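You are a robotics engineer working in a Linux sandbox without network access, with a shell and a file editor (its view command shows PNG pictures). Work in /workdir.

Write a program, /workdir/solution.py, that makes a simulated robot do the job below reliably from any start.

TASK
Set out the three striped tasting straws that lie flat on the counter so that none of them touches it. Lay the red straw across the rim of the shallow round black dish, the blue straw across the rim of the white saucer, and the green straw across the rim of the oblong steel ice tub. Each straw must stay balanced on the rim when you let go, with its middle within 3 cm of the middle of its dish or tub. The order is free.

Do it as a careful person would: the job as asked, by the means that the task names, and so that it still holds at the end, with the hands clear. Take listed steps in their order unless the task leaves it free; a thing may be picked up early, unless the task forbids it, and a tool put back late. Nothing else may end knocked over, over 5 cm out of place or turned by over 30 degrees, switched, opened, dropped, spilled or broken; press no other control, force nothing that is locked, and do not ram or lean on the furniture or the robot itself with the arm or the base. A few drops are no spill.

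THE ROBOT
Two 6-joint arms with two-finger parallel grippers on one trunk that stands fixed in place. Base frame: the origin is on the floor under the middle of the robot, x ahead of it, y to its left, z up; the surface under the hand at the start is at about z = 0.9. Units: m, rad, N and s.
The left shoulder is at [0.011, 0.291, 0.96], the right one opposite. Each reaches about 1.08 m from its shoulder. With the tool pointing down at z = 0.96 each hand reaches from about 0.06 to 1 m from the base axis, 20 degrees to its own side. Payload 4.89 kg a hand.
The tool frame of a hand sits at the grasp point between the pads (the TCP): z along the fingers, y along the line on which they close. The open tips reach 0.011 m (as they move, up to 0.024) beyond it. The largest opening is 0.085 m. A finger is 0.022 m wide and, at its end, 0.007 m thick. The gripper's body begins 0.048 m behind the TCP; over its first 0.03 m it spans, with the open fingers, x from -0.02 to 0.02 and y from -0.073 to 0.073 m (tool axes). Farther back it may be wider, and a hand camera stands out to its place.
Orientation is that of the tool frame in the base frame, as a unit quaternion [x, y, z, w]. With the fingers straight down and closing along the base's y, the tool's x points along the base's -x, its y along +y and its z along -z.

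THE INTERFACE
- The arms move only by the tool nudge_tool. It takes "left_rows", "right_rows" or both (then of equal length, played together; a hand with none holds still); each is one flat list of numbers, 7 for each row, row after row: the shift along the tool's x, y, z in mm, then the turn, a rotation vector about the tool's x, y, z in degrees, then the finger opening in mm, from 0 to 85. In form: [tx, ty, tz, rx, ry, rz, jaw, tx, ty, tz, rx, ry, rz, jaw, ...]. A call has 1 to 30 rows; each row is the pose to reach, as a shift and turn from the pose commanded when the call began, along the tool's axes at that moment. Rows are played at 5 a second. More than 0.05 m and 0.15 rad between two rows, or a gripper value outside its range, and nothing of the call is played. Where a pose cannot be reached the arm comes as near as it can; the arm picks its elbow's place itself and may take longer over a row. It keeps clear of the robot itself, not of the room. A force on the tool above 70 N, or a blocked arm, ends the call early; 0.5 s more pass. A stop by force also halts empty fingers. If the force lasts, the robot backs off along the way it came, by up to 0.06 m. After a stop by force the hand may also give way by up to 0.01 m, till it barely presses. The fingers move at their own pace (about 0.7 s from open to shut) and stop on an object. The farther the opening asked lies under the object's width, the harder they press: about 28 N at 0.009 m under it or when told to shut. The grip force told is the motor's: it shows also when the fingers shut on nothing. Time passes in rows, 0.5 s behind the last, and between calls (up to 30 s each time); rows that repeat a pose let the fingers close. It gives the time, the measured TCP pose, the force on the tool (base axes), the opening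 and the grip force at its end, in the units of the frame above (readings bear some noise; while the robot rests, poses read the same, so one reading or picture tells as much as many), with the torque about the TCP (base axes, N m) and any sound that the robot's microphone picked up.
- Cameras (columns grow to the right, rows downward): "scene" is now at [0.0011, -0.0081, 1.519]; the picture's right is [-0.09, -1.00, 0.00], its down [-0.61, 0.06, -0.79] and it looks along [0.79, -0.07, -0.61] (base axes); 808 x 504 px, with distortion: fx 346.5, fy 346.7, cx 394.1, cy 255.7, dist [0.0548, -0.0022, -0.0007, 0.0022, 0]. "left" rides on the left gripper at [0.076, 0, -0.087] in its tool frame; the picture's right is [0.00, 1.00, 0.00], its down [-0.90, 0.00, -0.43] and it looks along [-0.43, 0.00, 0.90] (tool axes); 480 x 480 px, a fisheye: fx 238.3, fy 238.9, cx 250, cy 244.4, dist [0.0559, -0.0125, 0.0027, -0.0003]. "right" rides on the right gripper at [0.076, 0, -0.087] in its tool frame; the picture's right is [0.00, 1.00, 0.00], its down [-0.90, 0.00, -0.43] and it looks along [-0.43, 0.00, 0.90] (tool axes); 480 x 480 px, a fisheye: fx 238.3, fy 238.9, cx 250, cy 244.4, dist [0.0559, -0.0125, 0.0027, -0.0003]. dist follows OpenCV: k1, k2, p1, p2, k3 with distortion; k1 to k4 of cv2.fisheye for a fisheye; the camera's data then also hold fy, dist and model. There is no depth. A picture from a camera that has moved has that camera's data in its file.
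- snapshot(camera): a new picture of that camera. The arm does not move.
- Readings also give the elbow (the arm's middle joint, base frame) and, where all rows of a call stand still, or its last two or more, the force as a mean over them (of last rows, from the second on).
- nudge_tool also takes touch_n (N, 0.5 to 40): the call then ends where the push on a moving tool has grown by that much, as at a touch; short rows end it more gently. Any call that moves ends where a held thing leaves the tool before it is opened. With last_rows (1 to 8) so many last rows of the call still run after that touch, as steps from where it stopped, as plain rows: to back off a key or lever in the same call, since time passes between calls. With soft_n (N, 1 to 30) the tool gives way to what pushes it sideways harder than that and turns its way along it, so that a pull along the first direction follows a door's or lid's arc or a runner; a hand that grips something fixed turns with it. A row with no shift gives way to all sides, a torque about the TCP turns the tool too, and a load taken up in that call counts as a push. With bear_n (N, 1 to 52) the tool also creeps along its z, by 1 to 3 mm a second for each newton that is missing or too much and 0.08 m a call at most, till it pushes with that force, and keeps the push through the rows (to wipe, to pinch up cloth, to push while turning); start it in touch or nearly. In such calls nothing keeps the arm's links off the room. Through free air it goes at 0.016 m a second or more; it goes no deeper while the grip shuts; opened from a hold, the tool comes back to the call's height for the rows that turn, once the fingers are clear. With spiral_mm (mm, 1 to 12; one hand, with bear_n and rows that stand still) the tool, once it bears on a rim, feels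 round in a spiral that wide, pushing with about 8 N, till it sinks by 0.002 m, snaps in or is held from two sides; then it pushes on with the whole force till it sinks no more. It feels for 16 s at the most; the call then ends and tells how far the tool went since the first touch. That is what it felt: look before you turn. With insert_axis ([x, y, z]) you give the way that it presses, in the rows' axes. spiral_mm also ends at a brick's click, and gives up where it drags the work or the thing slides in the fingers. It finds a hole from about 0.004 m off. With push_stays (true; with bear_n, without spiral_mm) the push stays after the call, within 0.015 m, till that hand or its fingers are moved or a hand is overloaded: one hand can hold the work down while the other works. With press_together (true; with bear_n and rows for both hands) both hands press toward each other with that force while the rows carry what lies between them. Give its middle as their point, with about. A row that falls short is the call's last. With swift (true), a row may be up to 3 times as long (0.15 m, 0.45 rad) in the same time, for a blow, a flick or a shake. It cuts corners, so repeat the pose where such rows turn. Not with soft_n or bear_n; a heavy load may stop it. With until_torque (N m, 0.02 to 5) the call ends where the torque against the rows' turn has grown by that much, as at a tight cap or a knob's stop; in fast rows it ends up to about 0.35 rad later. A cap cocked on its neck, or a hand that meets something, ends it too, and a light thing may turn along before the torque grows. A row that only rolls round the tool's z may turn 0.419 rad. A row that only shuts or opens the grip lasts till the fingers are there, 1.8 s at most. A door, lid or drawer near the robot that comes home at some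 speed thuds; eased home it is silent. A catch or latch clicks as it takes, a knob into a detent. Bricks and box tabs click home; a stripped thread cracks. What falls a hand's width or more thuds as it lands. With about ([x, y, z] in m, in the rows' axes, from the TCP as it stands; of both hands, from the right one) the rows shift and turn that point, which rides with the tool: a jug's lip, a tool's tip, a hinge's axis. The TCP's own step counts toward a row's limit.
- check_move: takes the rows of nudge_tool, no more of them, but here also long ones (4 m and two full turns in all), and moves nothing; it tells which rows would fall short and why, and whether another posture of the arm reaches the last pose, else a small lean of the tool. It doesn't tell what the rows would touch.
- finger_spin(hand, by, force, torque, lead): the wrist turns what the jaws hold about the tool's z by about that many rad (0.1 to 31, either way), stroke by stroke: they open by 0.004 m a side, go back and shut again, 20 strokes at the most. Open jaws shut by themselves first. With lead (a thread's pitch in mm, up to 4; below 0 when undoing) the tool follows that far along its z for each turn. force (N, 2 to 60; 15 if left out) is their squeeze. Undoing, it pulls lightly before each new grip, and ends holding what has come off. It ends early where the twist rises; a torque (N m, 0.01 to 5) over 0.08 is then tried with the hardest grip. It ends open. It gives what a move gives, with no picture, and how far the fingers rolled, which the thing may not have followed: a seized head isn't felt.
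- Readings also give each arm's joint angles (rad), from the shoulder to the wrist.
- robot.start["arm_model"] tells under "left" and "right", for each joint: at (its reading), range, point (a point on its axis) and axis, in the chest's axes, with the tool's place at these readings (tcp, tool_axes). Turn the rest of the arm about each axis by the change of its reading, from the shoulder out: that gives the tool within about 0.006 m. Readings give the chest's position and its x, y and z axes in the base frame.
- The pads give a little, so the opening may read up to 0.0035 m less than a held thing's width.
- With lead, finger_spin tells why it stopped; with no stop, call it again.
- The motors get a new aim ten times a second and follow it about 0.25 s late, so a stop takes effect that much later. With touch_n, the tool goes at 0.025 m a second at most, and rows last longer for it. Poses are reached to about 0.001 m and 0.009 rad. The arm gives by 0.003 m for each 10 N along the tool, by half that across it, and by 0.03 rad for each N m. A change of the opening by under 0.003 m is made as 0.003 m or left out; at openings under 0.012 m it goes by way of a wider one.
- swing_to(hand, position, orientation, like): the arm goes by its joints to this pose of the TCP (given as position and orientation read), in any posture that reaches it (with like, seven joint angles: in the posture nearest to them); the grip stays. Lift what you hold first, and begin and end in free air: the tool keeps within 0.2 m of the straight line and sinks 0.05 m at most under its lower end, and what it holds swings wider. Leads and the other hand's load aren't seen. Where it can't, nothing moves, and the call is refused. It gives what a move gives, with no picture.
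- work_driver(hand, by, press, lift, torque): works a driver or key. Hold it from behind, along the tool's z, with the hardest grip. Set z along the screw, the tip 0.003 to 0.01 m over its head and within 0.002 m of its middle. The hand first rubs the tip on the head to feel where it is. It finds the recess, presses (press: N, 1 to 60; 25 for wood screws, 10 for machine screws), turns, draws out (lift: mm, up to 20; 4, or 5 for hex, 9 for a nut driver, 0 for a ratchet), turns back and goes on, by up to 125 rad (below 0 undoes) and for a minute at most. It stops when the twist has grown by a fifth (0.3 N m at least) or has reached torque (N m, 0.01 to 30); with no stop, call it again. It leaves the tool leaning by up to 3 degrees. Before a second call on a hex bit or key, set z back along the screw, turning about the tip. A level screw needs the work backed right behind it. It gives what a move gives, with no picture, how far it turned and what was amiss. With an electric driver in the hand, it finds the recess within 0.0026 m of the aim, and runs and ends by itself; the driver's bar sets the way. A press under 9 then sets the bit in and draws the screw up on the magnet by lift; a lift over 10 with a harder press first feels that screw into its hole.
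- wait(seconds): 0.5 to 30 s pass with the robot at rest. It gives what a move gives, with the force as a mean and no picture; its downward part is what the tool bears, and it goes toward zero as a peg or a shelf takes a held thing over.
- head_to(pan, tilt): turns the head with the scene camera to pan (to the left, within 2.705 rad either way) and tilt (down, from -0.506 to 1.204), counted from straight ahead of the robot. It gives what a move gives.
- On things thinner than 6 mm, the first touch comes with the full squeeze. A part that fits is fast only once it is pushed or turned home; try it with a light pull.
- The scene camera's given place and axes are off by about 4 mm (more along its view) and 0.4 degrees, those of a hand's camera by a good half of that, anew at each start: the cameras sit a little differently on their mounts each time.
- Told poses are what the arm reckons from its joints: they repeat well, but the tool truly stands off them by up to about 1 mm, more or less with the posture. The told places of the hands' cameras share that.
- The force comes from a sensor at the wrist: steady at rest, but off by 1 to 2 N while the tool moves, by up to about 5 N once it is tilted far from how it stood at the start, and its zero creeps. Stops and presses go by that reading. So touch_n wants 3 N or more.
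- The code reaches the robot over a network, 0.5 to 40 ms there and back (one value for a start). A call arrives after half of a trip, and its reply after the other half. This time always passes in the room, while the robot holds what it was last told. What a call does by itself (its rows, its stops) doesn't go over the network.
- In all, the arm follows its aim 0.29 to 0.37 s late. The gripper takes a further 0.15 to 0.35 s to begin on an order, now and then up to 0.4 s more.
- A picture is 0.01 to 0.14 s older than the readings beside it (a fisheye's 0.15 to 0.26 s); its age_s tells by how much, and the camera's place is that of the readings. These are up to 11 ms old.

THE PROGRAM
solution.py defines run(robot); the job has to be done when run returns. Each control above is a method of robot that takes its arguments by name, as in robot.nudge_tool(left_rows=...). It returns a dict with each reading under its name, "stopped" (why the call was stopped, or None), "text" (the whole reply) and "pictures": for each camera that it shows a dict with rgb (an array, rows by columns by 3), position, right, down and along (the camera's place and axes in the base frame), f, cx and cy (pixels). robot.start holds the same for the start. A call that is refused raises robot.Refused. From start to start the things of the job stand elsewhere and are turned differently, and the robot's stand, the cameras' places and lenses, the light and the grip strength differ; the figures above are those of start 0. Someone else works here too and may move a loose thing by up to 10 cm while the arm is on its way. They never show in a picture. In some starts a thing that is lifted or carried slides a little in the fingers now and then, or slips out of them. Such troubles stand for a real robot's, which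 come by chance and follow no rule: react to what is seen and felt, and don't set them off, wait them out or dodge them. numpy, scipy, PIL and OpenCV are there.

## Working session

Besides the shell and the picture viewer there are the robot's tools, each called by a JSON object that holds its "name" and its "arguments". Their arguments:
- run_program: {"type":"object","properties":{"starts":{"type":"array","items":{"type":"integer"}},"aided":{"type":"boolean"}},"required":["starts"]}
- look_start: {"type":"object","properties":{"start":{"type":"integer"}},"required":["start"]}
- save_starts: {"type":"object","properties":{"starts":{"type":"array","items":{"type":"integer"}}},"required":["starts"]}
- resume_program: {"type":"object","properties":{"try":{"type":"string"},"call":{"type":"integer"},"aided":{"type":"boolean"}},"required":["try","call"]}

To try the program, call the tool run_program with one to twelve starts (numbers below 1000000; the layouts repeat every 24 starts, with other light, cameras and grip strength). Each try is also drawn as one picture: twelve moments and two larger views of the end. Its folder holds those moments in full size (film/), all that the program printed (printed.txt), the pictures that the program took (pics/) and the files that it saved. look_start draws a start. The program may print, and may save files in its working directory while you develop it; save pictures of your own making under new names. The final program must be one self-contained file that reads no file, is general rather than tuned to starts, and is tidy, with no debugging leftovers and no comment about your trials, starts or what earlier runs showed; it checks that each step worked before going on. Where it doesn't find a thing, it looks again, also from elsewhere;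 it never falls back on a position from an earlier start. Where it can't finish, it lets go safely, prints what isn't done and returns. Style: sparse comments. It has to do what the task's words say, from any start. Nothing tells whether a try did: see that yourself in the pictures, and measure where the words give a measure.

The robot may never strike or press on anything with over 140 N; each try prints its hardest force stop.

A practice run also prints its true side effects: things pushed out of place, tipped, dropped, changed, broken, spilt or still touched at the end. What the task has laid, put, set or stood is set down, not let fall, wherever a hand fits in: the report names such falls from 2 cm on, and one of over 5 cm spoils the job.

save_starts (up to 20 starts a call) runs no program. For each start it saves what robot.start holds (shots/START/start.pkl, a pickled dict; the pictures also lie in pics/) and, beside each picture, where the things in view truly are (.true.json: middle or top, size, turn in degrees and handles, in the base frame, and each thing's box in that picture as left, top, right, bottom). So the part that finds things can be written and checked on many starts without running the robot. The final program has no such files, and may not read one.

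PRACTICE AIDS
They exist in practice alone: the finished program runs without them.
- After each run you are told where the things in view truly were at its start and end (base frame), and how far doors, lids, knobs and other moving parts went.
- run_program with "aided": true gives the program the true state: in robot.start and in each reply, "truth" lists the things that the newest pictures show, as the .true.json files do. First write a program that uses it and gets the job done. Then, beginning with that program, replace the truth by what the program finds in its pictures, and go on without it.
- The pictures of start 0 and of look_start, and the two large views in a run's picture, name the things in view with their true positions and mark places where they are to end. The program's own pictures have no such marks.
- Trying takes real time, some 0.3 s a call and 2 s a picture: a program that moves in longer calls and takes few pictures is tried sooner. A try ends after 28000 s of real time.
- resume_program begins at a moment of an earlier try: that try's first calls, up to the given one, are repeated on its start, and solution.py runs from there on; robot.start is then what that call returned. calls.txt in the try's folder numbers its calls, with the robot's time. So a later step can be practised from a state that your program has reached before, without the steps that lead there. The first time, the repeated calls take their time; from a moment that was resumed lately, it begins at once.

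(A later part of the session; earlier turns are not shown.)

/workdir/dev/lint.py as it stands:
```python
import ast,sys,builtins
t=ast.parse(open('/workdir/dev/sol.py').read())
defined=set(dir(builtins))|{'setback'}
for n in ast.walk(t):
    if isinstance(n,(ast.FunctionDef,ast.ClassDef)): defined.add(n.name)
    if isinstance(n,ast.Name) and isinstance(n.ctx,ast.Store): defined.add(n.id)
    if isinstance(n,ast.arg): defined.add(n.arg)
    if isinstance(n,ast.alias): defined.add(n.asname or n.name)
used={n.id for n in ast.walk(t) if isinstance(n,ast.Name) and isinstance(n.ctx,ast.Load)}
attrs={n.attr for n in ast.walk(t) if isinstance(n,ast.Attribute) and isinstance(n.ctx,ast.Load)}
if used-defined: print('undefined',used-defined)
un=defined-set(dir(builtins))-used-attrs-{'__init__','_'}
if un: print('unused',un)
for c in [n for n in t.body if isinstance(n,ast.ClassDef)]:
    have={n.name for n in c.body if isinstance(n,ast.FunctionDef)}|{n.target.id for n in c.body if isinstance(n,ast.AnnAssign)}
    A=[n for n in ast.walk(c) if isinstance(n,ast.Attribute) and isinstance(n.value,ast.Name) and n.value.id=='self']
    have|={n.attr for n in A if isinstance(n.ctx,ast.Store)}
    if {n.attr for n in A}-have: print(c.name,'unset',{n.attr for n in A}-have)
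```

```bash
cd /workdir && sed -n 1,450p solution.py
```

```text
"""Lays the red, blue and green straws across the black dish, the white saucer and the ice tub."""
from contextlib import suppress
from dataclasses import dataclass

import cv2
import numpy as np
from numpy.lib.stride_tricks import sliding_window_view
from scipy import ndimage, signal
from scipy.spatial.distance import cdist
from scipy.spatial.transform import Rotation

COUNTER_Z = 0.9
STRAW_LENGTH = 0.197
STRAW_RADIUS = 0.003
STRIPE_COUNT = 22
STRIPE_PITCH = STRAW_LENGTH / STRIPE_COUNT
WHOLE = 0.93
CHANNELS = ("red", "green", "blue")
TARGETS = {"red": "dish", "blue": "saucer", "green": "tub"}
RIM_HEIGHT = {"dish": 0.026, "saucer": 0.020, "tub": 0.050}
# Half length, half width and corner radius of each rim.
RIM_SHAPE = {"dish": (0.073, 0.073, 0.073), "saucer": (0.074, 0.074, 0.074), "tub": (0.074, 0.044, 0.012)}
WORK_CENTRE = np.array([0.68, -0.03])
WORK_HALF = (0.40, 0.56)
UP = np.array([0.0, 0.0, 1.0])


def heading(yaw):
    return np.array([np.cos(yaw), np.sin(yaw), 0.0])


def unit(v):
    return v / np.linalg.norm(v)


def at_height(point, z):
    return np.array([point[0], point[1], z])


@dataclass
class Straw:
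    middle: np.ndarray
    axis: np.ndarray
    score: float = 0.0

    @property
    def points(self):
        return self.middle + np.outer(np.linspace(-0.5, 0.5, 21), self.axis) * STRAW_LENGTH

    @property
    def ends(self):
        return self.points[[0, -1]]

    @property
    def yaw(self):
        return np.arctan2(self.axis[1], self.axis[0])

    @property
    def flat(self):
        return abs(self.axis[2]) < 0.02 and self.middle[2] < COUNTER_Z + 0.012

    def distance(self, points):
        """Level distance of points from the straw's axis."""
        offset = points - self.middle
        beyond = np.abs(offset @ heading(self.yaw)) - np.linalg.norm(self.axis[:2]) * STRAW_LENGTH / 2
        return np.hypot(np.maximum(beyond, 0), offset @ heading(self.yaw + np.pi / 2))

    def matches(self, other, tolerance):
        return all(np.linalg.norm(self.ends - end, axis=1).min() < tolerance for end in other.ends)


@dataclass
class Vessel:
    kind: str
    middle: np.ndarray
    yaw: float
    score: float = 0.0

    def distance(self, points):
        """Level distance of points from the rim, negative inside it."""
        length, width, corner = RIM_SHAPE[self.kind]
        offset = points - self.middle
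        u = np.abs(offset @ heading(self.yaw)) - length + corner
        v = np.abs(offset @ heading(self.yaw + np.pi / 2)) - width + corner
        return np.hypot(np.maximum(u, 0), np.maximum(v, 0)) + np.minimum(np.maximum(u, v), 0) - corner

    def matches(self, other, tolerance):
        return np.linalg.norm(self.middle - other.middle) < tolerance and abs(np.sin(self.yaw - other.yaw)) < 0.13


# ---------------------------------------------------------------- seeing

def grid(centre, half, step, yaw=0.0):
    """Points of a level plane; the first index runs along yaw, the second to its left."""
    u, v = (np.arange(-round(h / step), round(h / step) + 1) * step for h in half)
    return centre + u[:, None, None] * heading(yaw) + v[None, :, None] * heading(yaw + np.pi / 2)


def blur(image, sigma):
    return cv2.GaussianBlur(image, (0, 0), sigma)


def correlate(image, kernel):
    return cv2.filter2D(image.astype(np.float32), -1, kernel.astype(np.float32), borderType=cv2.BORDER_CONSTANT)


class View:
    """A picture that is read at points in space, in colours relative to the counter's."""

    def __init__(self, picture, tool=None, eye_shift=(0, 0, 0)):
        self.picture, self.tool = picture, tool
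        self.axes = np.array([picture[name] for name in ("right", "down", "along")], float)
        self.eye = np.array(picture["position"], float)
        self.rgb = np.asarray(picture["rgb"], np.float32)
        if tool:
            self.eye += tool[1].apply(eye_shift)
            patch = grid(at_height(self.eye, COUNTER_Z), (0.2, 0.2), 0.005)
        else:
            patch = grid(at_height(WORK_CENTRE, COUNTER_Z), (0.2, 0.3), 0.005)
        colours, seen = self.sample(patch)
        colours = colours[seen]
        tint = (np.ptp(colours, axis=1) + 20) / (colours.max(axis=1) + 1)
        self.rgb = self.rgb / np.maximum(np.median(colours[tint <= np.median(tint)], axis=0), 1)

    def pixels(self, points):
        x, y, z = np.moveaxis((points - self.eye) @ self.axes.T, -1, 0)
        k = self.picture["dist"]
        radius = np.hypot(x, y) + 1e-9
        angle = np.arctan2(radius, z)
        if self.picture["model"] == "fisheye":
            scale = angle * np.polyval([k[3], k[2], k[1], k[0], 1], angle ** 2) / radius
            u, v = x * scale, y * scale
        else:
            x, y = x / np.maximum(z, 0.05), y / np.maximum(z, 0.05)
            r2 = x * x + y * y
            scale = np.polyval([k[4], k[1], k[0], 1], r2)
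            u = x * scale + 2 * k[2] * x * y + k[3] * (r2 + 2 * x * x)
            v = y * scale + 2 * k[3] * x * y + k[2] * (r2 + 2 * y * y)
        column = self.picture["cx"] + self.picture["f"] * u
        row = self.picture["cy"] + self.picture["fy"] * v
        return column.astype(np.float32), row.astype(np.float32), angle

    def behind_gripper(self, points):
        position, turn = self.tool
        eye = turn.inv().apply(self.eye - position)
        ray = (points - self.eye) @ turn.as_matrix()
        crossing = eye + ray * ((0.015 - eye[0]) / np.minimum(ray[..., :1], -1e-6))
        outline = np.interp(np.abs(crossing[..., 1]), [0.019, 0.027, 0.04, 0.08], [0.028, -0.006, -0.008, -0.05])
        return crossing[..., 2] < outline

    def sample(self, points):
        column, row, angle = self.pixels(points)
        height, width = self.rgb.shape[:2]
        seen = (column > 1) & (column < width - 2) & (row > 1) & (row < height - 2) & (angle < 1.05)
        if self.tool:
            seen &= ~self.behind_gripper(points)
        return cv2.remap(self.rgb, column, row, cv2.INTER_LINEAR, borderMode=cv2.BORDER_REPLICATE), seen


def colourfulness(rgb, colour):
    """How far each pixel leans toward a straw's colour; wood counts as neutral."""
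    r, g, b = np.moveaxis(rgb / (rgb.mean(axis=-1, keepdims=True) + 0.25), -1, 0)
    lead = {"red": r - g - np.abs(g - b) / 2, "green": g - (r + b) / 2, "blue": b - np.maximum(r, g)}[colour]
    wood = (r - g > 0.1) & (g - b > 0.07 + 0.2 * (r - g))
    return np.maximum(lead, -0.04) * ~ndimage.binary_dilation(wood)


def spot_straws(view, colour, centre, half, step=0.002):
    """The clearest thin, striped, straw-long lines of a colour on a level plane, best first."""
    points = grid(centre, half, step)
    rgb, seen = view.sample(points)
    grey = rgb.mean(axis=2)
    layers = np.dstack([colourfulness(blur(rgb, 1.3), colour) * seen, grey / (blur(grey, 2) + 0.15)])
    size = int(np.hypot(*grey.shape))
    pivot = (grey.shape[1] // 2, grey.shape[0] // 2)
    flank, stretch = round(0.012 / step), (1, round(2 * STRIPE_PITCH / step))
    found = []
    for degrees in range(0, 180, 2):
        warp = cv2.getRotationMatrix2D(pivot, -degrees, 1)
        warp[:, 2] += np.subtract(size // 2, pivot)
        tone, shade = cv2.split(cv2.warpAffine(layers, warp, (size, size)))
        tone, stripes = cv2.blur(tone, stretch), cv2.blur(np.abs(shade - np.roll(shade, 2, 0)), stretch)
        beside = np.maximum(np.roll(tone, flank, 1), np.roll(tone, -flank, 1))
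        evidence = np.minimum(tone - beside - 2 * np.clip(beside - 0.06, 0, 0.1), 0.4 * stripes - 0.015)
        line = cv2.blur(np.clip(evidence, -0.05, 0.05) + 0.05 * evidence, (1, round(0.19 / step)))
        _, score, _, peak = cv2.minMaxLoc(line)
        column, row = cv2.invertAffineTransform(warp) @ (*peak, 1)
        found.append(Straw(points[0, 0] + (row * step, column * step, 0), heading(np.radians(degrees)), score))
    distinct = []
    for straw in sorted(found, key=lambda s: -s.score):
        known = any(s.distance(straw.middle) <= 0.02 and abs(s.axis @ straw.axis) >= 0.94 for s in distinct)
        if straw.score > 0.008 and not known:
            distinct.append(straw)
    return distinct[:4]


def stripe_peaks(view, colour, guess, step=0.0004):
    """Centres a level line on the stripes near a guess; gives it and the stripes' places and strengths."""
    middle, yaw = guess.middle, guess.yaw
    period = (1, round(STRIPE_PITCH / step) | 1)
    for reach in (0.009, 0.006, 0.006):
        points = grid(middle, (0.19, reach), step, yaw)
        along, side = (points[:, 0] - middle) @ heading(yaw), (points[0] - middle) @ heading(yaw + np.pi / 2)
        tone = colourfulness(blur(view.sample(points)[0], 1.5), colour)
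        mean = cv2.blur(tone, period)
        swing = np.minimum(cv2.blur(np.abs(tone - mean), period), np.maximum(mean, 0))
        weight = np.maximum(swing - 0.4 * swing.max(axis=1, keepdims=True), 0) + 1e-9
        centres, trust = weight @ side / weight.sum(axis=1), np.minimum(swing.max(axis=1), 0.08) + 1e-6
        fit = np.zeros(2)
        for scale in (0.004, 0.002, 0.001, 0.001):
            misfit = (centres - np.polyval(fit, along)) / scale
            fit = np.polyfit(along, centres, 1, w=trust / (1 + misfit ** 2 + (along / 0.11) ** 8))
        middle, yaw = middle + fit[1] * heading(yaw + np.pi / 2), yaw + np.arctan(fit[0])
    strip = view.sample(grid(middle, (0.19, 0.0016), step, yaw))[0]
    profile = ndimage.gaussian_filter1d(colourfulness(blur(strip, 1.5), colour).mean(axis=1), 2)
    peaks, info = signal.find_peaks(profile, height=0.03, prominence=0.015, wlen=2 * period[1])
    return middle, heading(yaw), along[peaks], info["prominences"]


def fit_spacing(numbers, places, weights=1.0):
    """Perspective law place = (a * number + b) / (c * number + 1) of evenly spaced marks."""
    terms = np.array([numbers, np.ones(len(numbers)), -numbers * places])
    return np.linalg.lstsq((terms * weights).T, places * weights, rcond=None)[0]


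def number_stripes(places, strengths):
    """Grows an evenly spaced chain from the clearest five peaks; gives its numbers and places."""
    if len(places) < 8:
        return np.empty(0), np.empty(0)
    gaps = sliding_window_view(np.diff(places), 4)
    even = (gaps.max(axis=1) < 1.3 * gaps.min(axis=1)) & (np.abs(np.log(gaps.mean(axis=1) / STRIPE_PITCH)) < 0.6)
    seed = np.argmax(even * sliding_window_view(strengths, 5).min(axis=1))
    if not even[seed]:
        return np.empty(0), np.empty(0)
    chain = {n: seed + n for n in range(5)}
    for way in (1, -1):
        last = number = 4 if way > 0 else 0
        while abs(number - last) < 6:
            number += way
            numbers, peaks = np.array(list(chain.items())).T
            a, b, c = fit_spacing(numbers, places[peaks], strengths[peaks])
            expected, before = ((a * n + b) / max(c * n + 1, 0.1) for n in (number, number - way))
            peak = np.argmin(np.abs(places - expected))
            if abs(places[peak] - expected) < 0.22 * abs(expected - before) and peak not in chain.values():
                chain[number], last = peak, number
    numbers, peaks = np.array(sorted(chain.items())).T
    windows = [(numbers >= n) & (numbers < n + STRIPE_COUNT) for n in numbers]
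    kept = max(windows, key=lambda window: strengths[peaks[window]].sum())
    kept &= np.isin(numbers + 1, numbers) | np.isin(numbers - 1, numbers)
    return numbers[kept], places[peaks[kept]]


def measure_straw(view, colour, guess):
    """The straw in space from the perspective of its stripes; its score is the share of it that shows."""
    middle, along, places, strengths = stripe_peaks(view, colour, guess)
    numbers, places = number_stripes(places, strengths)
    if len(numbers) < 7:
        return None
    on_and_between = np.stack([places[1:], (places[1:] + places[:-1]) / 2])
    stripe, paper = np.median(view.sample(middle + on_and_between[..., None] * along)[0], axis=1)
    if stripe.sum() > 0.85 * paper.sum() or CHANNELS[np.argmax(stripe / (paper + 0.01))] != colour:
        return None
    sight = middle - view.eye
    down = sight - (sight @ along) * along
    slopes = (places + sight @ along) / np.linalg.norm(down)
    good = np.ones(len(numbers), bool)
    for _ in range(3):
        a, b, c = fit_spacing(numbers[good], slopes[good])
        misfit = np.abs(a * numbers + b - slopes * (c * numbers + 1)) / np.hypot(a, c)
        good = misfit < max(3 * np.median(misfit), 0.04)
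    if np.median(misfit) > 0.06:
        return None
    depth, number = STRIPE_PITCH / np.hypot(a, c), (numbers[0] + numbers[-1]) / 2
    surface = view.eye + depth * ((a * number + b) * along + (c * number + 1) * unit(down))
    centre, axis = surface + STRAW_RADIUS * unit(a * unit(down) - c * along), unit(a * along + c * unit(down))
    return complete_straw(view, Straw(centre, axis, (numbers[-1] - numbers[0] + 1) / STRIPE_COUNT), guess)


def complete_straw(view, part, guess):
    """Adds the missing length at the end that runs out of sight, else as the guess has it."""
    if part.score > WHOLE:
        return part
    slack = (1 - part.score) * STRAW_LENGTH / 2
    beyond = np.outer([-1, 1], part.axis) * (STRAW_LENGTH / 2 - slack + 2 * STRIPE_PITCH)
    behind, ahead = view.sample(part.middle + beyond[None])[1][0]
    if behind == ahead:
        shift = np.clip((guess.middle - part.middle) @ part.axis, -slack, slack)
    else:
        shift = slack if behind else -slack
    return Straw(part.middle + shift * part.axis, part.axis, part.score)


def find_straw(view, colour, centre, half):
    measured = (measure_straw(view, colour, guess) for guess in spot_straws(view, colour, centre, half))
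    return next((straw for straw in measured if straw and -0.015 < straw.middle[2] - COUNTER_Z < 0.1), None)


def spot_sachets(view):
    """Points on the sachets in the sugar caddy, which stands higher than any rim."""
    points = grid(at_height(WORK_CENTRE, COUNTER_Z + 0.075), WORK_HALF, 0.005)
    rgb, seen = view.sample(points)
    return points[ndimage.binary_opening(seen & (colourfulness(rgb, "red") > 0.4), np.ones((3, 3)))]


def looks_like(kind, rgb, rough):
    """Whether the pixels inside an outline have a vessel's shade and texture."""
    grey = rgb.mean(axis=1)
    dark, bright = np.mean(grey < 0.4), np.mean(grey > 1.25)
    vivid = np.mean(np.ptp(rgb, axis=1) > 0.15 + 0.3 * grey)
    if kind == "dish":
        return dark > 0.6 and vivid < 0.15
    if kind == "saucer":
        return dark < 0.15 and vivid < 0.15
    return dark < 0.47 and bright < 0.25 and vivid < 0.08 and np.median(grey) < 1 and rough.mean() > 0.7


def find_vessel(view, kind, centre, half, least=0.57, step=0.002):
    """Matches the rim's outline to the edges on the plane of the rim."""
    margin = 0.096
    points = grid(at_height(centre, COUNTER_Z + RIM_HEIGHT[kind]), np.add(half, margin), step / 2)
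    rgb, seen = view.sample(points)
    gu, gv = np.gradient(np.log(blur(rgb.mean(axis=2), 1.0) + 0.15))
    energy, grain = blur(gu * gu + gv * gv, 1.5), 0.012 ** 2
    edges = [(blur(part, 1.5) / (energy + grain) * seen)[::2, ::2] for part in (gu * gu - gv * gv, 2 * gu * gv)]
    points, rgb, seen, rough = (layer[::2, ::2] for layer in (points, blur(rgb, 1.5), seen, energy > grain))

    stencil = grid(np.zeros(3), (margin, margin), step)
    yaws = np.radians(np.arange(0, 180, 3)) if kind == "tub" else [0.0]
    matches = []
    for yaw in yaws:
        distance = Vessel(kind, np.zeros(3), yaw).distance(stencil)
        nu, nv = np.gradient(distance, step)
        # Weighted so that short sides count as much as long ones.
        outline = np.exp(-0.5 * (distance / 0.0015) ** 2) * (nu * stencil[..., 0] + nv * stencil[..., 1])
        outline /= outline.sum()
        match = correlate(edges[0], outline * (nu * nu - nv * nv)) + correlate(edges[1], outline * 2 * nu * nv)
        matches.append(match / np.maximum(correlate(seen, outline), 0.7))
    score = np.max(matches, axis=0) * np.all(np.abs(points[..., :2] - centre[:2]) <= half, axis=2)
    peaks = zip(*np.nonzero((score > least) & (score == ndimage.maximum_filter(score, 11))))
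    for peak in sorted(peaks, key=lambda p: -score[p]):
        vessel = Vessel(kind, points[peak], yaws[np.argmax([match[peak] for match in matches])], score[peak])
        inside = seen & (vessel.distance(points) < -0.004)
        if looks_like(kind, rgb[inside], rough[inside]):
            return vessel
    return None


def finger_offset(view):
    """Where, along the tool's y, the middle between the fingers appears."""
    position, turn = view.tool
    step = 0.0002
    z, y = np.meshgrid(np.arange(0.002, 0.022, 0.001), np.arange(-150, 151) * step, indexing="ij")
    rgb, _ = view.sample(position + np.dstack([np.full_like(y, 0.011), y, z]) @ turn.as_matrix().T)
    slope = np.gradient(blur(np.minimum(rgb.mean(axis=2), 0.7), 1.5), axis=1)
    reach, shifts = np.arange(25, 110), np.arange(-30, 31)
    mirror = [-np.sum(slope[:, 150 + s + reach] * slope[:, 150 + s - reach]) for s in shifts]
    return shifts[np.argmax(mirror)] * step


# ---------------------------------------------------------------- moving

FINGER_TIP = 0.0245
# Heights over the grip point, and how thick a finger with its linkage is there.
FINGER_PROFILE = ((0.003, 0.023, 0.047), (0.0075, 0.015, 0.048))
CAMERA_OUT = 0.076
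ARM_GIVE = 0.0003
EASY_REACH = 0.93
OPEN_MM = 14.0
# Both stay close to the straw's width, as shut fingers would crush the paper.
TOUCH_MM, GRIP_MM = 5.5, 4.5
USUAL_YAW = -np.pi / 2
MID_YAW = np.radians(-110)
OVER_DISH_Z, OVER_TUB_Z = COUNTER_Z + 0.045, COUNTER_Z + 0.066
MOST_TRIES = 12


class Setback(Exception):
    """A step did not work."""


def orientation(yaw, pitch=0.0, lean=0.0):
    """Fingers down, the tool's x along yaw and rising by pitch, leaning about that axis."""
    return Rotation.from_euler("ZYX", [yaw, -pitch, np.pi + lean])


def wrist_yaw(yaw):
    """Of the two headings of a line, the one that suits the right wrist."""
    return (yaw - MID_YAW + np.pi / 2) % np.pi + MID_YAW - np.pi / 2


class Hand:
    """One arm, steered by the point between its fingertips."""

    def __init__(self, robot, side):
        self.robot, self.side, self.reading = robot, side, robot.start
        self.jaw = min(85.0, self.width)
        self.shoulder = np.array(robot.start["arm_model"][side]["point"][0])
        self.offsets = []
        self.eye_shift = np.zeros(3)

    def read(self, name):
        return self.reading[f"{self.side}_{name}"]

    @property
    def position(self):
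        return np.array(self.read("position"))

    @property
    def turn(self):
        return Rotation.from_quat(self.read("orientation"))

    @property
    def tip(self):
        return self.position + self.turn.apply([0, 0, FINGER_TIP])

    @property
    def push(self):
        return self.read("contact_force")[2]

    @property
    def width(self):
        return 1000 * self.read("grip_width")

    @property
    def holding(self):
        return self.jaw < OPEN_MM and self.read("grasp_force") > 1.0

    def to_tool(self, straw):
        middle, axis = self.turn.inv().apply([straw.middle - self.tip, straw.axis])
        return Straw(middle, axis * np.sign(axis[0]))

    def from_tool(self, straw):
        return Straw(self.tip + self.turn.apply(straw.middle), self.turn.apply(straw.axis))

    def row(self, tip, turn):
        back = self.turn.inv()
        shift = back.apply(tip - turn.apply([0, 0, FINGER_TIP]) - self.position)
        return np.concatenate([1000 * shift, (back * turn).as_rotvec(degrees=True)])

    def play(self, rows, **options):
        held = self.holding
        flat = [float(value) for row in rows for value in (*row, self.jaw)]
        self.reading = self.robot.nudge_tool(**{f"{self.side}_rows": flat}, **options)
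        if held and not self.holding:
            raise Setback("it slipped out of the fingers")
        return self.reading["stopped"]

    def rest(self, rows=3):
        self.play(np.zeros((rows, 6)))
```

```bash
cd /workdir && sed -n 450,880p solution.py
```

```text
    def set_jaw(self, opening):
        self.jaw = opening
        self.rest(5)

    def grip(self):
        """Centres and takes the straw; tells whether it is held."""
        # Every few closings the jaws stop late, which in a firm one crushes the paper.
        # So light touches go on until a late one is just past.
        late = False
        for _ in range(14):
            self.set_jaw(TOUCH_MM)
            was_late, late = late, self.holding or self.width < 2000 * STRAW_RADIUS - 0.2
            if was_late and self.read("grasp_force") > 3:
                return True
            self.set_jaw(OPEN_MM)
            if was_late and not late:
                break
        self.set_jaw(GRIP_MM)
        if not self.holding or self.width > 8:
            self.set_jaw(OPEN_MM)
        return self.holding

    def shift(self, offset, step, settle=0, **options):
        """A short straight move; tells whether it was stopped."""
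        count = int(np.clip(np.ceil(np.linalg.norm(offset) / step), 1, 30 - settle))
        shares = np.minimum(np.arange(1, count + settle + 1) / count, 1)
        return self.play(np.outer(shares, self.row(self.tip + offset, self.turn)), **options)

    def move(self, tip, turn, step=0.03, tolerance=0.004):
        if (self.turn.inv() * turn).magnitude() > 2.4:
            self.move((self.tip + tip) / 2, orientation(MID_YAW), step, 0.05)
        for _ in range(4):
            row = self.row(tip, turn)
            count = int(max(np.linalg.norm(row[:3]) / (1000 * step), np.linalg.norm(row[3:]) / 7)) + 1
            stopped = self.play(np.outer(np.minimum(np.arange(1, count + 3) / count, 1)[:30], row))
            miss = np.linalg.norm(self.tip - tip) + 0.1 * (self.turn.inv() * turn).magnitude()
            if stopped or miss < tolerance:
                break
        if miss > tolerance + 0.003:
            raise Setback(f"the {self.side} hand did not get there ({stopped or 'out of reach'})")

    def reaches(self, tip, turn):
        outward = unit(at_height(tip - self.shoulder, 0))
        row = [float(value) for value in (*self.row(tip + 0.015 * outward, turn), self.jaw)]
        return "fall short" not in self.robot.check_move(**{f"{self.side}_rows": row})["text"]

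    def least_lean(self, tip, yaw, pitch=0.0):
        """The smallest lean with which the hand reaches a point, or None."""
        outward = tip - self.shoulder
        for lean in np.radians([0, 4, 8, 14, 21, 28]) * np.sign(outward @ heading(yaw + np.pi / 2)):
            if self.reaches(tip, orientation(yaw, pitch, lean)):
                return lean
        return None

    def rise(self, z):
        if self.tip[2] < z - 0.005:
            self.shift((z - self.tip[2]) * UP, 0.015)

    def ease_off(self, free_push, gap):
        self.shift((gap + ARM_GIVE * max(self.push - free_push, 0)) * UP, 0.002)

    def feel_down(self, distance, gap):
        """Goes down gently; at a touch it backs off by a gap and gives the height of what it met."""
        free = self.push
        if not self.shift(-distance * UP, 0.0008, touch_n=3) and self.push - free < 1:
            return None
        height = self.tip[2]
        self.ease_off(free, gap)
        return height

    def look(self):
        picture = self.robot.snapshot(camera=self.side)["pictures"][self.side]
        tool = (self.position, self.turn)
        if self.jaw == OPEN_MM:
            self.offsets.append(finger_offset(View(picture, tool)))
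            self.eye_shift[1] = -np.median(self.offsets)
        return View(picture, tool, self.eye_shift)


# ---------------------------------------------------------------- the job

def finger_room(spot, yaw, other):
    """The gap between the open gripper at a spot and another straw or a rim."""
    height = other.middle[2] - spot[2]
    half_width = OPEN_MM / 2000 + np.interp(height, *FINGER_PROFILE)
    u, v = np.meshgrid(np.linspace(-0.014, 0.014, 5), np.linspace(-half_width, half_width, 21))
    gap = np.abs(other.distance(spot + np.outer(u, heading(yaw)) + np.outer(v, heading(yaw + np.pi / 2)))).min()
    return max(gap, -height)


def roomiest_grip(straw, others, shoulder):
    """The point nearest to a straw's middle that is in easy reach and leaves the open fingers room."""
    options = []
    for u in np.linspace(-0.09, 0.09, 37):
        for v in np.linspace(-0.003, 0.003, 13):
            spot = straw.middle + u * straw.axis + v * heading(straw.yaw + np.pi / 2)
            outside = min([0.02] + [finger_room(spot, straw.yaw, other) for other in others])
            room = min(outside, OPEN_MM / 2000 - abs(v))
            stretch = max(np.linalg.norm((spot - shoulder)[:2]) - EASY_REACH, 0)
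            options.append((min(room, 0.005) + 0.2 * room + 0.04 * outside - 0.02 * abs(u) - 0.1 * stretch, spot))
    return max(options, key=lambda option: option[0])[1]


def lies_across(straw, vessel):
    offset = straw.middle - vessel.middle
    level = abs(straw.axis[2]) < 0.04 and abs(offset[2] - STRAW_RADIUS) < 0.008
    return level and np.linalg.norm(offset[:2]) < 0.021 and vessel.distance(straw.ends).min() > 0.003


class Job:
    def __init__(self, robot):
        self.robot = robot
        self.hand = Hand(robot, "right")
        self.straws, self.vessels = {}, {}
        self.sachets = np.empty((0, 3))
        self.held = self.doubted = None
        self.homes = {}
        self.lowered = set()
        self.tries = dict.fromkeys(TARGETS, 0)
        self.tried_yaws = {colour: [] for colour in TARGETS}

    def prepare(self):
        with suppress(Setback):
            Hand(self.robot, "left").move(np.array([0.36, 0.68, COUNTER_Z + 0.28]), orientation(np.pi), 0.045, 0.05)
        self.hand.reading = self.robot.head_to(pan=-0.04, tilt=0.75)
        self.hand.set_jaw(OPEN_MM)

    def stand_back(self):
        with suppress(Setback):
            self.hand.rise(COUNTER_Z + 0.09)
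            self.hand.move(np.array([0.42, -0.45, COUNTER_Z + 0.22]), orientation(USUAL_YAW), 0.045, 0.05)

    def overview(self):
        self.stand_back()
        view = View(self.robot.snapshot(camera="scene")["pictures"]["scene"])
        for colour, kind in TARGETS.items():
            spotted = spot_straws(view, colour, at_height(WORK_CENTRE, COUNTER_Z + STRAW_RADIUS), WORK_HALF)
            self.straws[colour] = next((straw for straw in spotted if straw.score > 0.024), None)
            self.vessels[kind] = find_vessel(view, kind, WORK_CENTRE, WORK_HALF, 0.42)
        self.sachets = spot_sachets(view)

    def look_from(self, spot, height, yaw=USUAL_YAW):
        """A picture with the hand's camera over a spot, or as near to that as the arm gets."""
        tip, turn = at_height(spot, COUNTER_Z + height) - CAMERA_OUT * heading(yaw), orientation(yaw)
        inward = unit(at_height(self.hand.shoulder - tip, 0))
        for _ in range(12):
            if self.hand.reaches(tip, turn):
                break
            tip = tip + 0.03 * inward
        self.hand.rise(COUNTER_Z + 0.11)
        self.hand.move(tip, turn, 0.04, 0.02)
        return self.hand.look()

    def vantage_points(self, hint):
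        spots = [WORK_CENTRE + (x, y) for x in (-0.12, 0.12) for y in (-0.25, 0, 0.25)]
        if hint is None:
            return spots
        return [hint.middle[:2]] + sorted(spots, key=lambda spot: np.linalg.norm(spot - hint.middle[:2]))

    def sightings(self, last, find, name, half):
        """Where a thing may be: as last seen, then as seen from one vantage point after another."""
        yield last
        for spot in self.vantage_points(last):
            yield find(self.look_from(spot, 0.18), name, at_height(spot, COUNTER_Z + 0.015), (half, half))

    def locate_vessel(self, kind):
        """The vessel, once a picture from right above it bears out an earlier one."""
        for vessel in self.sightings(self.vessels[kind], find_vessel, kind, 0.18):
            for _ in range(3):
                if not vessel:
                    break
                view = self.look_from(vessel.middle, 0.14)
                expected, vessel = vessel, find_vessel(view, kind, vessel.middle, (0.13, 0.13))
                if vessel and vessel.matches(expected, 0.022):
                    self.vessels[kind] = vessel
                    return vessel
        self.vessels[kind] = None
        raise Setback(f"the {kind} is not to be seen")

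    def locate_straw(self, colour):
        """The straw, measured from right above it, and that picture."""
        for straw in self.sightings(self.straws[colour], find_straw, colour, 0.28):
            for needed in (WHOLE, WHOLE, 0.6):
                if not straw:
                    break
                view = self.look_from(straw.middle, straw.ends[:, 2].max() - COUNTER_Z + 0.115, wrist_yaw(straw.yaw))
                expected, straw = straw, find_straw(view, colour, straw.middle, (0.22, 0.22))
                if straw and straw.score > needed and straw.matches(expected, 0.05):
                    self.straws[colour] = straw
                    return straw, view
        self.straws[colour] = None
        raise Setback("it is not to be seen")

    def hover(self, colour, straw, spot):
        """Goes close over a spot of the straw; gives the straw as measured from there, and the hand's orientation."""
        hand, yaw = self.hand, wrist_yaw(straw.yaw)
        slope = np.arctan(straw.axis[2] / (straw.axis @ heading(yaw)))
        for pitch in [0.0] if straw.flat else [slope, slope / 2, 0.0]:
            lean = hand.least_lean(spot + 0.03 * UP, yaw, pitch)
            if lean is not None:
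                break
        else:
            raise Setback("it is out of reach")
        hand.move(at_height(spot, max(spot[2] + 0.03, COUNTER_Z + 0.065)), orientation(yaw, pitch, lean))
        hand.move(spot + 0.02 * UP, orientation(yaw, pitch, lean), 0.015)
        near = measure_straw(hand.look(), colour, straw)
        if not near or straw.distance(near.middle) > 0.008 or abs(near.axis @ straw.axis) < 0.995:
            raise Setback("it is not where it was seen")
        if near.score < WHOLE:
            near.middle += ((straw.middle - near.middle) @ near.axis) * near.axis
        if not near.matches(straw, 0.02):
            raise Setback("it is not where it was seen")
        return near, orientation(yaw + np.arctan(np.tan(near.yaw - yaw)), pitch, lean)

    def clearance(self, points, vessels):
        """Level distance of points from the sugar caddy and the nearest of some vessels."""
        caddy = cdist(self.sachets[:, :2], points[:, :2]).min(axis=0, initial=1) - 0.03
        return np.min([caddy] + [vessel.distance(points) for vessel in vessels if vessel], axis=0)

    def make_room(self, straw, neighbour):
        """Where there is space, slides the open fingers along a straw, so that one pushes its neighbour away."""
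        hand, yaw = self.hand, wrist_yaw(straw.yaw)
        side, strokes = heading(yaw + np.pi / 2), []
        for way in (heading(yaw), -heading(yaw)):
            butt = min(neighbour.ends - straw.middle, key=lambda end: end @ way)
            shift = np.clip(abs(butt @ side) - (OPEN_MM + 7) / 2000, -0.002, 0.003) * np.sign(butt @ side)
            path = straw.middle + shift * side + np.outer(np.linspace(butt @ way - 0.027, -0.015, 21), way)
            free = self.clearance(path, self.vessels.values()) > 0.025
            free &= self.clearance(path + (STRAW_LENGTH + 0.011) * way, self.vessels.values()) > 0
            strokes.append(path[np.logical_and.accumulate(free)])
        path = max(strokes, key=len)
        if len(path) < 8:
            return False
        hand.rise(OVER_TUB_Z)
        hand.move(at_height(path[0], OVER_TUB_Z), orientation(yaw))
        if not hand.shift((COUNTER_Z + 0.012 - OVER_TUB_Z) * UP, 0.004, touch_n=3):
            hand.move(at_height(path[0], hand.tip[2]), orientation(yaw), 0.01, 0.0012)
            hand.feel_down(0.016, 0.001)
        if hand.tip[2] < COUNTER_Z + STRAW_RADIUS:
            hand.shift(path[-1] - path[0], 0.005, touch_n=3)
        return True

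    def pick(self, colour, straw, view):
        hand = self.hand
        neighbours = [find_straw(view, other, straw.middle, (0.2, 0.2)) for other in TARGETS if other != colour]
        others = [thing for thing in (*neighbours, *self.vessels.values()) if thing]
        near, turn = self.hover(colour, straw, roomiest_grip(straw, others, hand.shoulder))
        side = heading(near.yaw + np.pi / 2)
        for neighbour in filter(None, neighbours):
            neighbour.middle += ((near.middle - straw.middle) @ side) * side
        spot = roomiest_grip(near, others, hand.shoulder)
        for neighbour in filter(None, neighbours):
            cramped = finger_room(spot, near.yaw, neighbour) < STRAW_RADIUS + 0.0008
            if cramped and straw.flat and neighbour.flat and self.make_room(near, neighbour):
                raise Setback("another straw had to be pushed aside")

        depth = COUNTER_Z + STRAW_RADIUS if straw.flat else spot[2]
        hand.move(at_height(spot, depth + 0.007), turn, 0.01, 0.0012)
        floor = hand.feel_down(0.013, 0.0002) if straw.flat else hand.feel_down(0.012, 0.0006)
        if floor and floor > depth + (0 if straw.flat else 0.002):
            raise Setback("the fingers did not get round it")
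        if floor and straw.flat:
            hand.eye_shift[2] += spot[2] - STRAW_RADIUS - min(floor, COUNTER_Z + 0.001)
        if not hand.grip():
            raise Setback("the grip failed")
        if hand.read("grasp_force") > 15:
            print(f"The {colour} straw was squeezed with {hand.read('grasp_force'):.0f} N and may be crushed.")
        self.held = hand.to_tool(near)
        self.homes[colour] = near if straw.flat else self.homes.get(colour, near)
        self.lowered.discard(colour)
        hand.shift(0.012 * UP, 0.003, settle=2)

    def check_hold(self, colour):
        """Measures anew how the straw sits in the fingers; gives the picture."""
        hand = self.hand
        if not hand.holding:
            raise Setback("it slipped out of the fingers")
        view = hand.look()
        straw = measure_straw(view, colour, hand.from_tool(Straw(self.held.middle * (1, 0, 1), np.array([1.0, 0, 0]))))
        if not straw:
            raise Setback("it does not show in the fingers")
        if straw.score > 0.6:
            self.held = hand.to_tool(straw)
        return view

    def choose_lay(self, colour, vessel):
        """Yaw and lean for laying: both ends well over the rim, clear of other things, and along the counter."""
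        others = [thing for name, thing in {**self.straws, **self.vessels}.items() if name not in (colour, vessel.kind)]
        others = [thing for thing in others if thing and thing.middle[2] > vessel.middle[2] - 0.012]

        def cost(yaw):
            straw = Straw(vessel.middle, heading(yaw))
            overhang = vessel.distance(straw.ends).min()
            room = cdist(self.sachets[:, :2], straw.ends[:, :2]).min(initial=1) - 0.03
            room = min([0.025, room] + [other.distance(straw.points).min() for other in others])
            tried = sum(abs(np.sin(yaw - old)) < 0.3 for old in self.tried_yaws[colour])
            return abs(yaw - USUAL_YAW) + 10 * (overhang < 0.021) - 25 * min(overhang, 0.04) - 60 * room + 0.5 * tried

        for yaw in sorted(wrist_yaw(np.radians(np.arange(0, 180, 5))), key=cost)[:12]:
            lean = self.hand.least_lean(vessel.middle + 0.05 * UP, yaw)
            if lean is not None:
                return yaw, lean
        raise Setback(f"the {vessel.kind} is out of reach")

    def levelling(self, yaw, lean):
        """The hand's orientation in which the held straw is level."""
        return orientation(yaw, 0, lean) * Rotation.from_rotvec([0, np.arcsin(self.held.axis[2]), 0])

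    def hold_over(self, place, yaw, lean=0.0):
        """Carries the held straw to over a place, level and no higher than the things on its way require."""
        hand, turn, tub = self.hand, self.levelling(yaw, lean), self.vessels["tub"]
        straw = hand.from_tool(self.held)
        swept = np.linspace(straw.points, Straw(place, heading(yaw)).points).reshape(-1, 3)
        height = OVER_DISH_Z if tub and self.clearance(swept, [tub]).min() > 0.025 else OVER_TUB_Z
        hand.rise(height + max(hand.tip[2] - straw.ends[:, 2].min(), 0))
        hand.move(at_height(place - turn.apply(self.held.middle), height), turn, 0.02)

    def carry(self, colour):
        """Brings the held straw over its vessel, following it if it has moved; gives the yaw and lean for laying."""
        kind = TARGETS[colour]
        # A vessel that was in doubt, and was then found unmoved, just doesn't show well from so low.
        unmoved, self.doubted = self.doubted, None
        for _ in range(3):
            vessel = self.vessels[kind]
            yaw, lean = self.choose_lay(colour, vessel)
            self.hold_over(vessel.middle, yaw, lean)
            view = self.check_hold(colour)
            seen = find_vessel(view, kind, vessel.middle, (0.06, 0.06), 0.42)
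            if any(sighting and sighting.matches(vessel, 0.013) for sighting in (seen, unmoved)):
                self.tried_yaws[colour].append(yaw)
                return yaw, lean
            moved = find_vessel(view, kind, vessel.middle, (0.11, 0.11), 0.66)
            if not moved:
                break
            self.vessels[kind] = moved
        self.doubted = vessel
        raise Setback(f"the {kind} is not where it was seen")

    def set_down(self, colour, place, yaw, lean):
        """Lowers the held straw's middle onto a place until the support is felt, and lets go."""
        hand = self.hand
        for _ in range(4):
            held, turn = self.held, self.levelling(yaw, lean)
            goal = place + STRAW_RADIUS * UP - turn.apply(held.middle)
            hand.move(at_height(goal, max(hand.tip[2], goal[2] + 0.015)), turn, 0.01)
            hand.move(goal + 0.004 * UP, turn, 0.006)
            self.check_hold(colour)
            if self.held.matches(held, 0.004 + 0.05 * abs(held.middle[0])):
                break
            hand.shift(0.015 * UP, 0.006)
        else:
            raise Setback("it keeps shifting in the fingers")
        self.lowered.add(colour)
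        free = hand.push
        for _ in range(10):
            hand.shift(-0.001 * UP, 0.002, settle=3)
            if hand.push - free > 1.3:
                break
        else:
            raise Setback("nothing was felt under it")
        # Fingers that hold the straw near its end may stand on the rim, and would drag it as they open.
        if abs(self.held.middle[0]) > 0.025:
            hand.ease_off(free, 0.0006)
        self.straws[colour] = hand.from_tool(self.held)
        hand.set_jaw(OPEN_MM)
        hand.shift(turn.apply([0, 0, -0.012]), 0.002)

    def put_back(self, colour):
        """Lowers the held straw onto the counter where it last lay flat."""
        hand, home = self.hand, self.homes[colour]
        with suppress(Setback):
            self.hold_over(home.middle, wrist_yaw(home.yaw))
        if hand.holding and not hand.shift((COUNTER_Z + 0.008 - hand.tip[2]) * UP, 0.003, touch_n=3):
            hand.feel_down(0.012, 0.0002)

    def recover(self, colour):
        """Frees the fingers; if they had the straw, the search for it begins under them."""
        hand = self.hand
        with suppress(Setback):
            hand.rest()
            if hand.holding:
                self.put_back(colour)
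        if hand.jaw < OPEN_MM:
            self.straws[colour] = Straw(at_height(hand.tip, COUNTER_Z + 0.015), hand.turn.apply([1, 0, 0]))
            hand.set_jaw(OPEN_MM)

    def set_out(self, colour):
        """Works on a straw until it has been lowered onto its vessel and is seen to lie across it."""
        kind = TARGETS[colour]
        while self.tries[colour] <= MOST_TRIES:
            try:
                vessel = self.locate_vessel(kind)
                straw, view = self.locate_straw(colour)
                if colour in self.lowered and lies_across(straw, vessel):
                    return True
                if self.tries[colour] == MOST_TRIES:
                    break
                self.pick(colour, straw, view)
                yaw, lean = self.carry(colour)
                self.set_down(colour, self.vessels[kind].middle, yaw, lean)
            except (Setback, self.robot.Refused) as setback:
                print(f"Setback with the {colour} straw: {setback}.")
                self.recover(colour)
            self.tries[colour] += 1
        return False

    def run(self):
        self.prepare()
        self.overview()
        ahead = {kind: vessel.middle[0] for kind, vessel in self.vessels.items() if vessel}
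        order = sorted(TARGETS, key=lambda colour: -ahead.get(TARGETS[colour], 0))
        # The last round only looks, so that it sees all three straws as they are left.
        before = None
        while before != self.tries:
            before = dict(self.tries)
            undone = [colour for colour in order if not self.set_out(colour)]
        self.stand_back()
        for colour in undone:
            print(f"Not done: the {colour} straw is not laid across the {TARGETS[colour]}.")
        if not undone:
            print("All three straws lie across their rims.")


def run(robot):
    Job(robot).run()
```

View /workdir/runs/030_start21986/film.png

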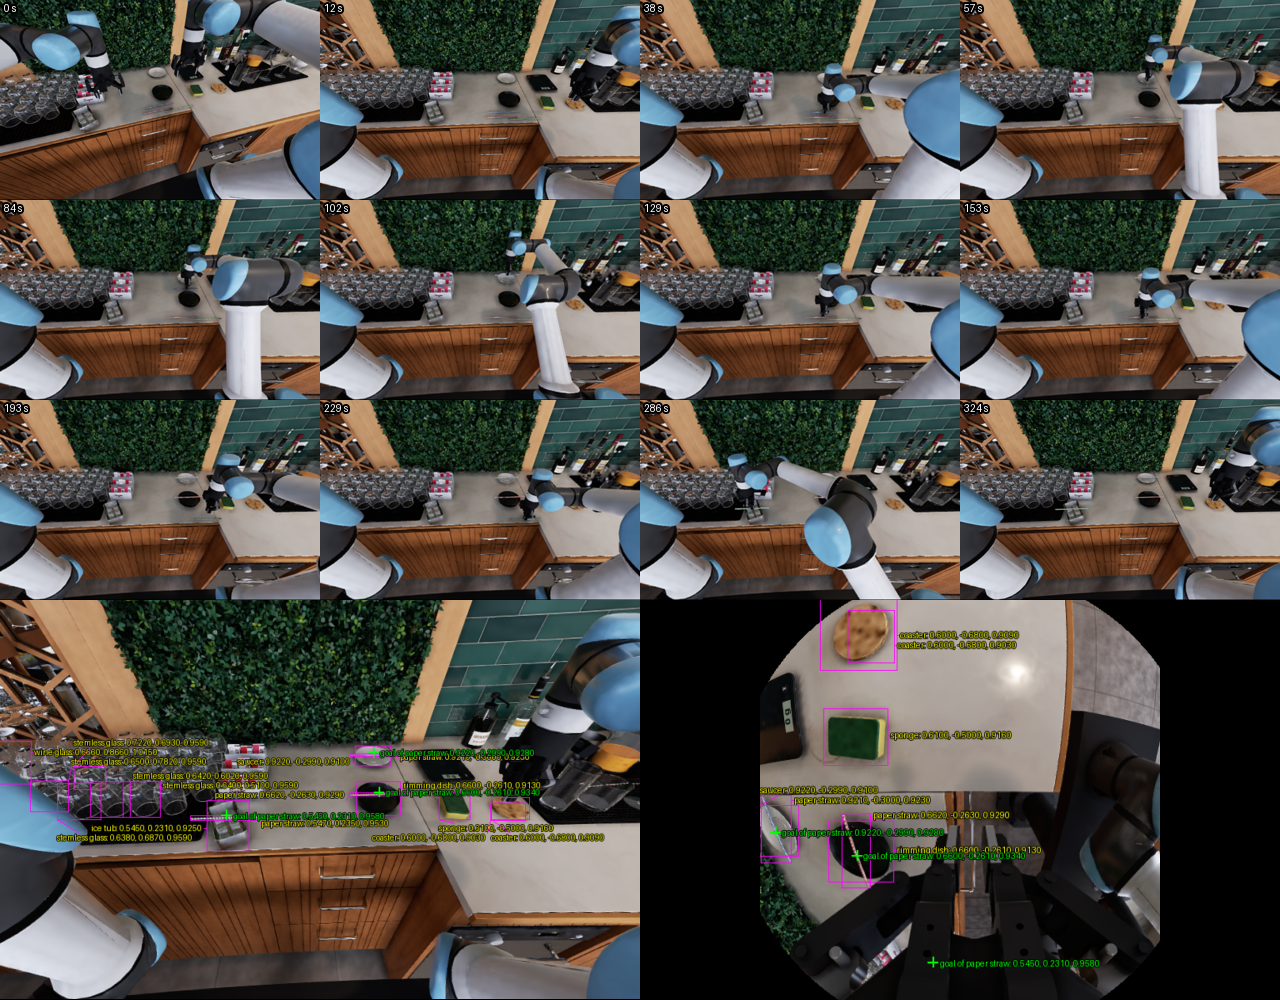

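```bash
cd /workdir && ls -la dev | head -80; ls runs | sed 's/_start.*//' | uniq -c; cat dev/build.sh
```

```text
total 27560
drwxr-xr-x 3 agent agent    4096 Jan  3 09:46 .
drwxr-xr-x 8 agent agent    4096 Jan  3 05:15 ..
drwxr-xr-x 2 agent agent    4096 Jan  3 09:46 __pycache__
-rwxr-xr-x 1 agent agent     317 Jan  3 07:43 build.sh
-rw-r--r-- 1 agent agent     390 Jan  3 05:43 c1.py
-rw-r--r-- 1 agent agent    1094 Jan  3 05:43 c2.py
-rw-r--r-- 1 agent agent    3423 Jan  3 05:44 c3.py
-rw-r--r-- 1 agent agent     963 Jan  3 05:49 c4.py
-rw-r--r-- 1 agent agent    1298 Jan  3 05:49 c5.py
-rw-r--r-- 1 agent agent    1596 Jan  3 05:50 c6.py
-rw-r--r-- 1 agent agent    1140 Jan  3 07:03 c7.py
-rw-r--r-- 1 agent agent     293 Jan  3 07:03 c8.py
-rw-r--r-- 1 agent agent     846 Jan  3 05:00 cam.py
-rw-r--r-- 1 agent agent 1852062 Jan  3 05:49 cand.pkl
-rw-r--r-- 1 agent agent   25902 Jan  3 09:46 control.py
-rw-r--r-- 1 agent agent   24604 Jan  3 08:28 control_before_lowcarry.py
-rw-r--r-- 1 agent agent   16253 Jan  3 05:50 control_old.py
-rw-r--r-- 1 agent agent     380 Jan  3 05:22 data.py
-rw-r--r-- 1 agent agent    3538 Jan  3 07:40 debug.py
-rw-r--r-- 1 agent agent     426 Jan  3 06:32 e1.py
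-rw-r--r-- 1 agent agent     419 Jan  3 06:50 e2.py
-rw-r--r-- 1 agent agent     345 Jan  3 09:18 ed.py
-rw-r--r-- 1 agent agent     861 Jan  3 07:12 exp1.py
-rw-r--r-- 1 agent agent     756 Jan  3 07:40 exp_drop.py
-rw-r--r-- 1 agent agent     668 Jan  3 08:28 exp_moved.py
-rw-r--r-- 1 agent agent    1093 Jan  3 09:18 exp_pair.py
-rw-r--r-- 1 agent agent    1236 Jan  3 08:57 exp_phase.py
-rw-r--r-- 1 agent agent   37689 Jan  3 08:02 final_v1.py
-rw-r--r-- 1 agent agent   37855 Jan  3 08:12 final_v2.py
-rw-r--r-- 1 agent agent   41317 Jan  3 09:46 final_v3.py
-rw-r--r-- 1 agent agent     235 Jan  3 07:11 g.sh
-rw-r--r-- 1 agent agent 2658963 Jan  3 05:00 h.png
-rw-r--r-- 1 agent agent     871 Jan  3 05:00 lay.py
-rw-r--r-- 1 agent agent    1168 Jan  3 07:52 lint.py
-rw-r--r-- 1 agent agent 2961160 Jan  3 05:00 m0.png
-rw-r--r-- 1 agent agent 2958986 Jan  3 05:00 m1.png
-rw-r--r-- 1 agent agent 2951946 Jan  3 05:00 m2.png
-rw-r--r-- 1 agent agent 3101549 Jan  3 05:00 m3.png
-rw-r--r-- 1 agent agent 2874569 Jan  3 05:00 m4.png
-rw-r--r-- 1 agent agent     266 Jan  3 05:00 mont.py
-rw-r--r-- 1 agent agent     240 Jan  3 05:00 mont2.py
-rw-r--r-- 1 agent agent 3794578 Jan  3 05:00 o.png
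-rw-r--r-- 1 agent agent     260 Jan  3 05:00 o.py
-rw-r--r-- 1 agent agent     523 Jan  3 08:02 sheet.py
-rw-r--r-- 1 agent agent   41317 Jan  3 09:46 sol.py
-rw-r--r-- 1 agent agent   37555 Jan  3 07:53 sol_prev.py
-rw-r--r-- 1 agent agent 1071123 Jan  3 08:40 t.png
-rw-r--r-- 1 agent agent 1782856 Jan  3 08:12 t1.png
-rw-r--r-- 1 agent agent    1527 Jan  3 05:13 t1.py
-rw-r--r-- 1 agent agent     815 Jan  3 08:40 t10.py
-rw-r--r-- 1 agent agent     870 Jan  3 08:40 t11.py
-rw-r--r-- 1 agent agent     861 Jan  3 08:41 t12.py
-rw-r--r-- 1 agent agent     541 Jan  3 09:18 t13.py
-rw-r--r-- 1 agent agent     796 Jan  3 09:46 t14.py
-rw-r--r-- 1 agent agent 1685268 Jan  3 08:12 t2.png
-rw-r--r-- 1 agent agent     389 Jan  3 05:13 t2.py
-rw-r--r-- 1 agent agent     680 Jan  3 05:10 t3.py
-rw-r--r-- 1 agent agent     849 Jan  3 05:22 t4.py
-rw-r--r-- 1 agent agent    1175 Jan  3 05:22 t5.py
-rw-r--r-- 1 agent agent    1483 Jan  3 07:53 t6.py
-rw-r--r-- 1 agent agent     836 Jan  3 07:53 t7.py
-rw-r--r-- 1 agent agent    1234 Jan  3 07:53 t8.py
-rw-r--r-- 1 agent agent    1500 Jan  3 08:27 t9.py
-rw-r--r-- 1 agent agent     361 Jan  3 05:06 tile.py
-rw-r--r-- 1 agent agent   16383 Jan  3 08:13 vision.py
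-rw-r--r-- 1 agent agent   14555 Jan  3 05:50 vision_old.py
      1 002
      1 003
      2 004
      6 005
      1 006
      3 007
      6 008
      1 009
      4 010
      4 011
      3 012
     10 013
      1 014
      8 015
      6 016
      6 017
      5 018
     10 019
     12 020
      4 021
      6 022
      1 023
      1 024
      1 025
      3 026
      5 027
      3 028
      4 029
     12 030
#!/bin/bash
cd /workdir
if [ "$1" = final ]; then cat dev/vision.py dev/control.py | grep -v '^ *LOG(' > solution.py
else cat dev/vision.py dev/control.py dev/debug.py > solution.py; fi
cat dev/vision.py dev/control.py | grep -v '^ *LOG(' > dev/sol.py
python3 -m py_compile solution.py dev/sol.py
python3 dev/lint.py
```

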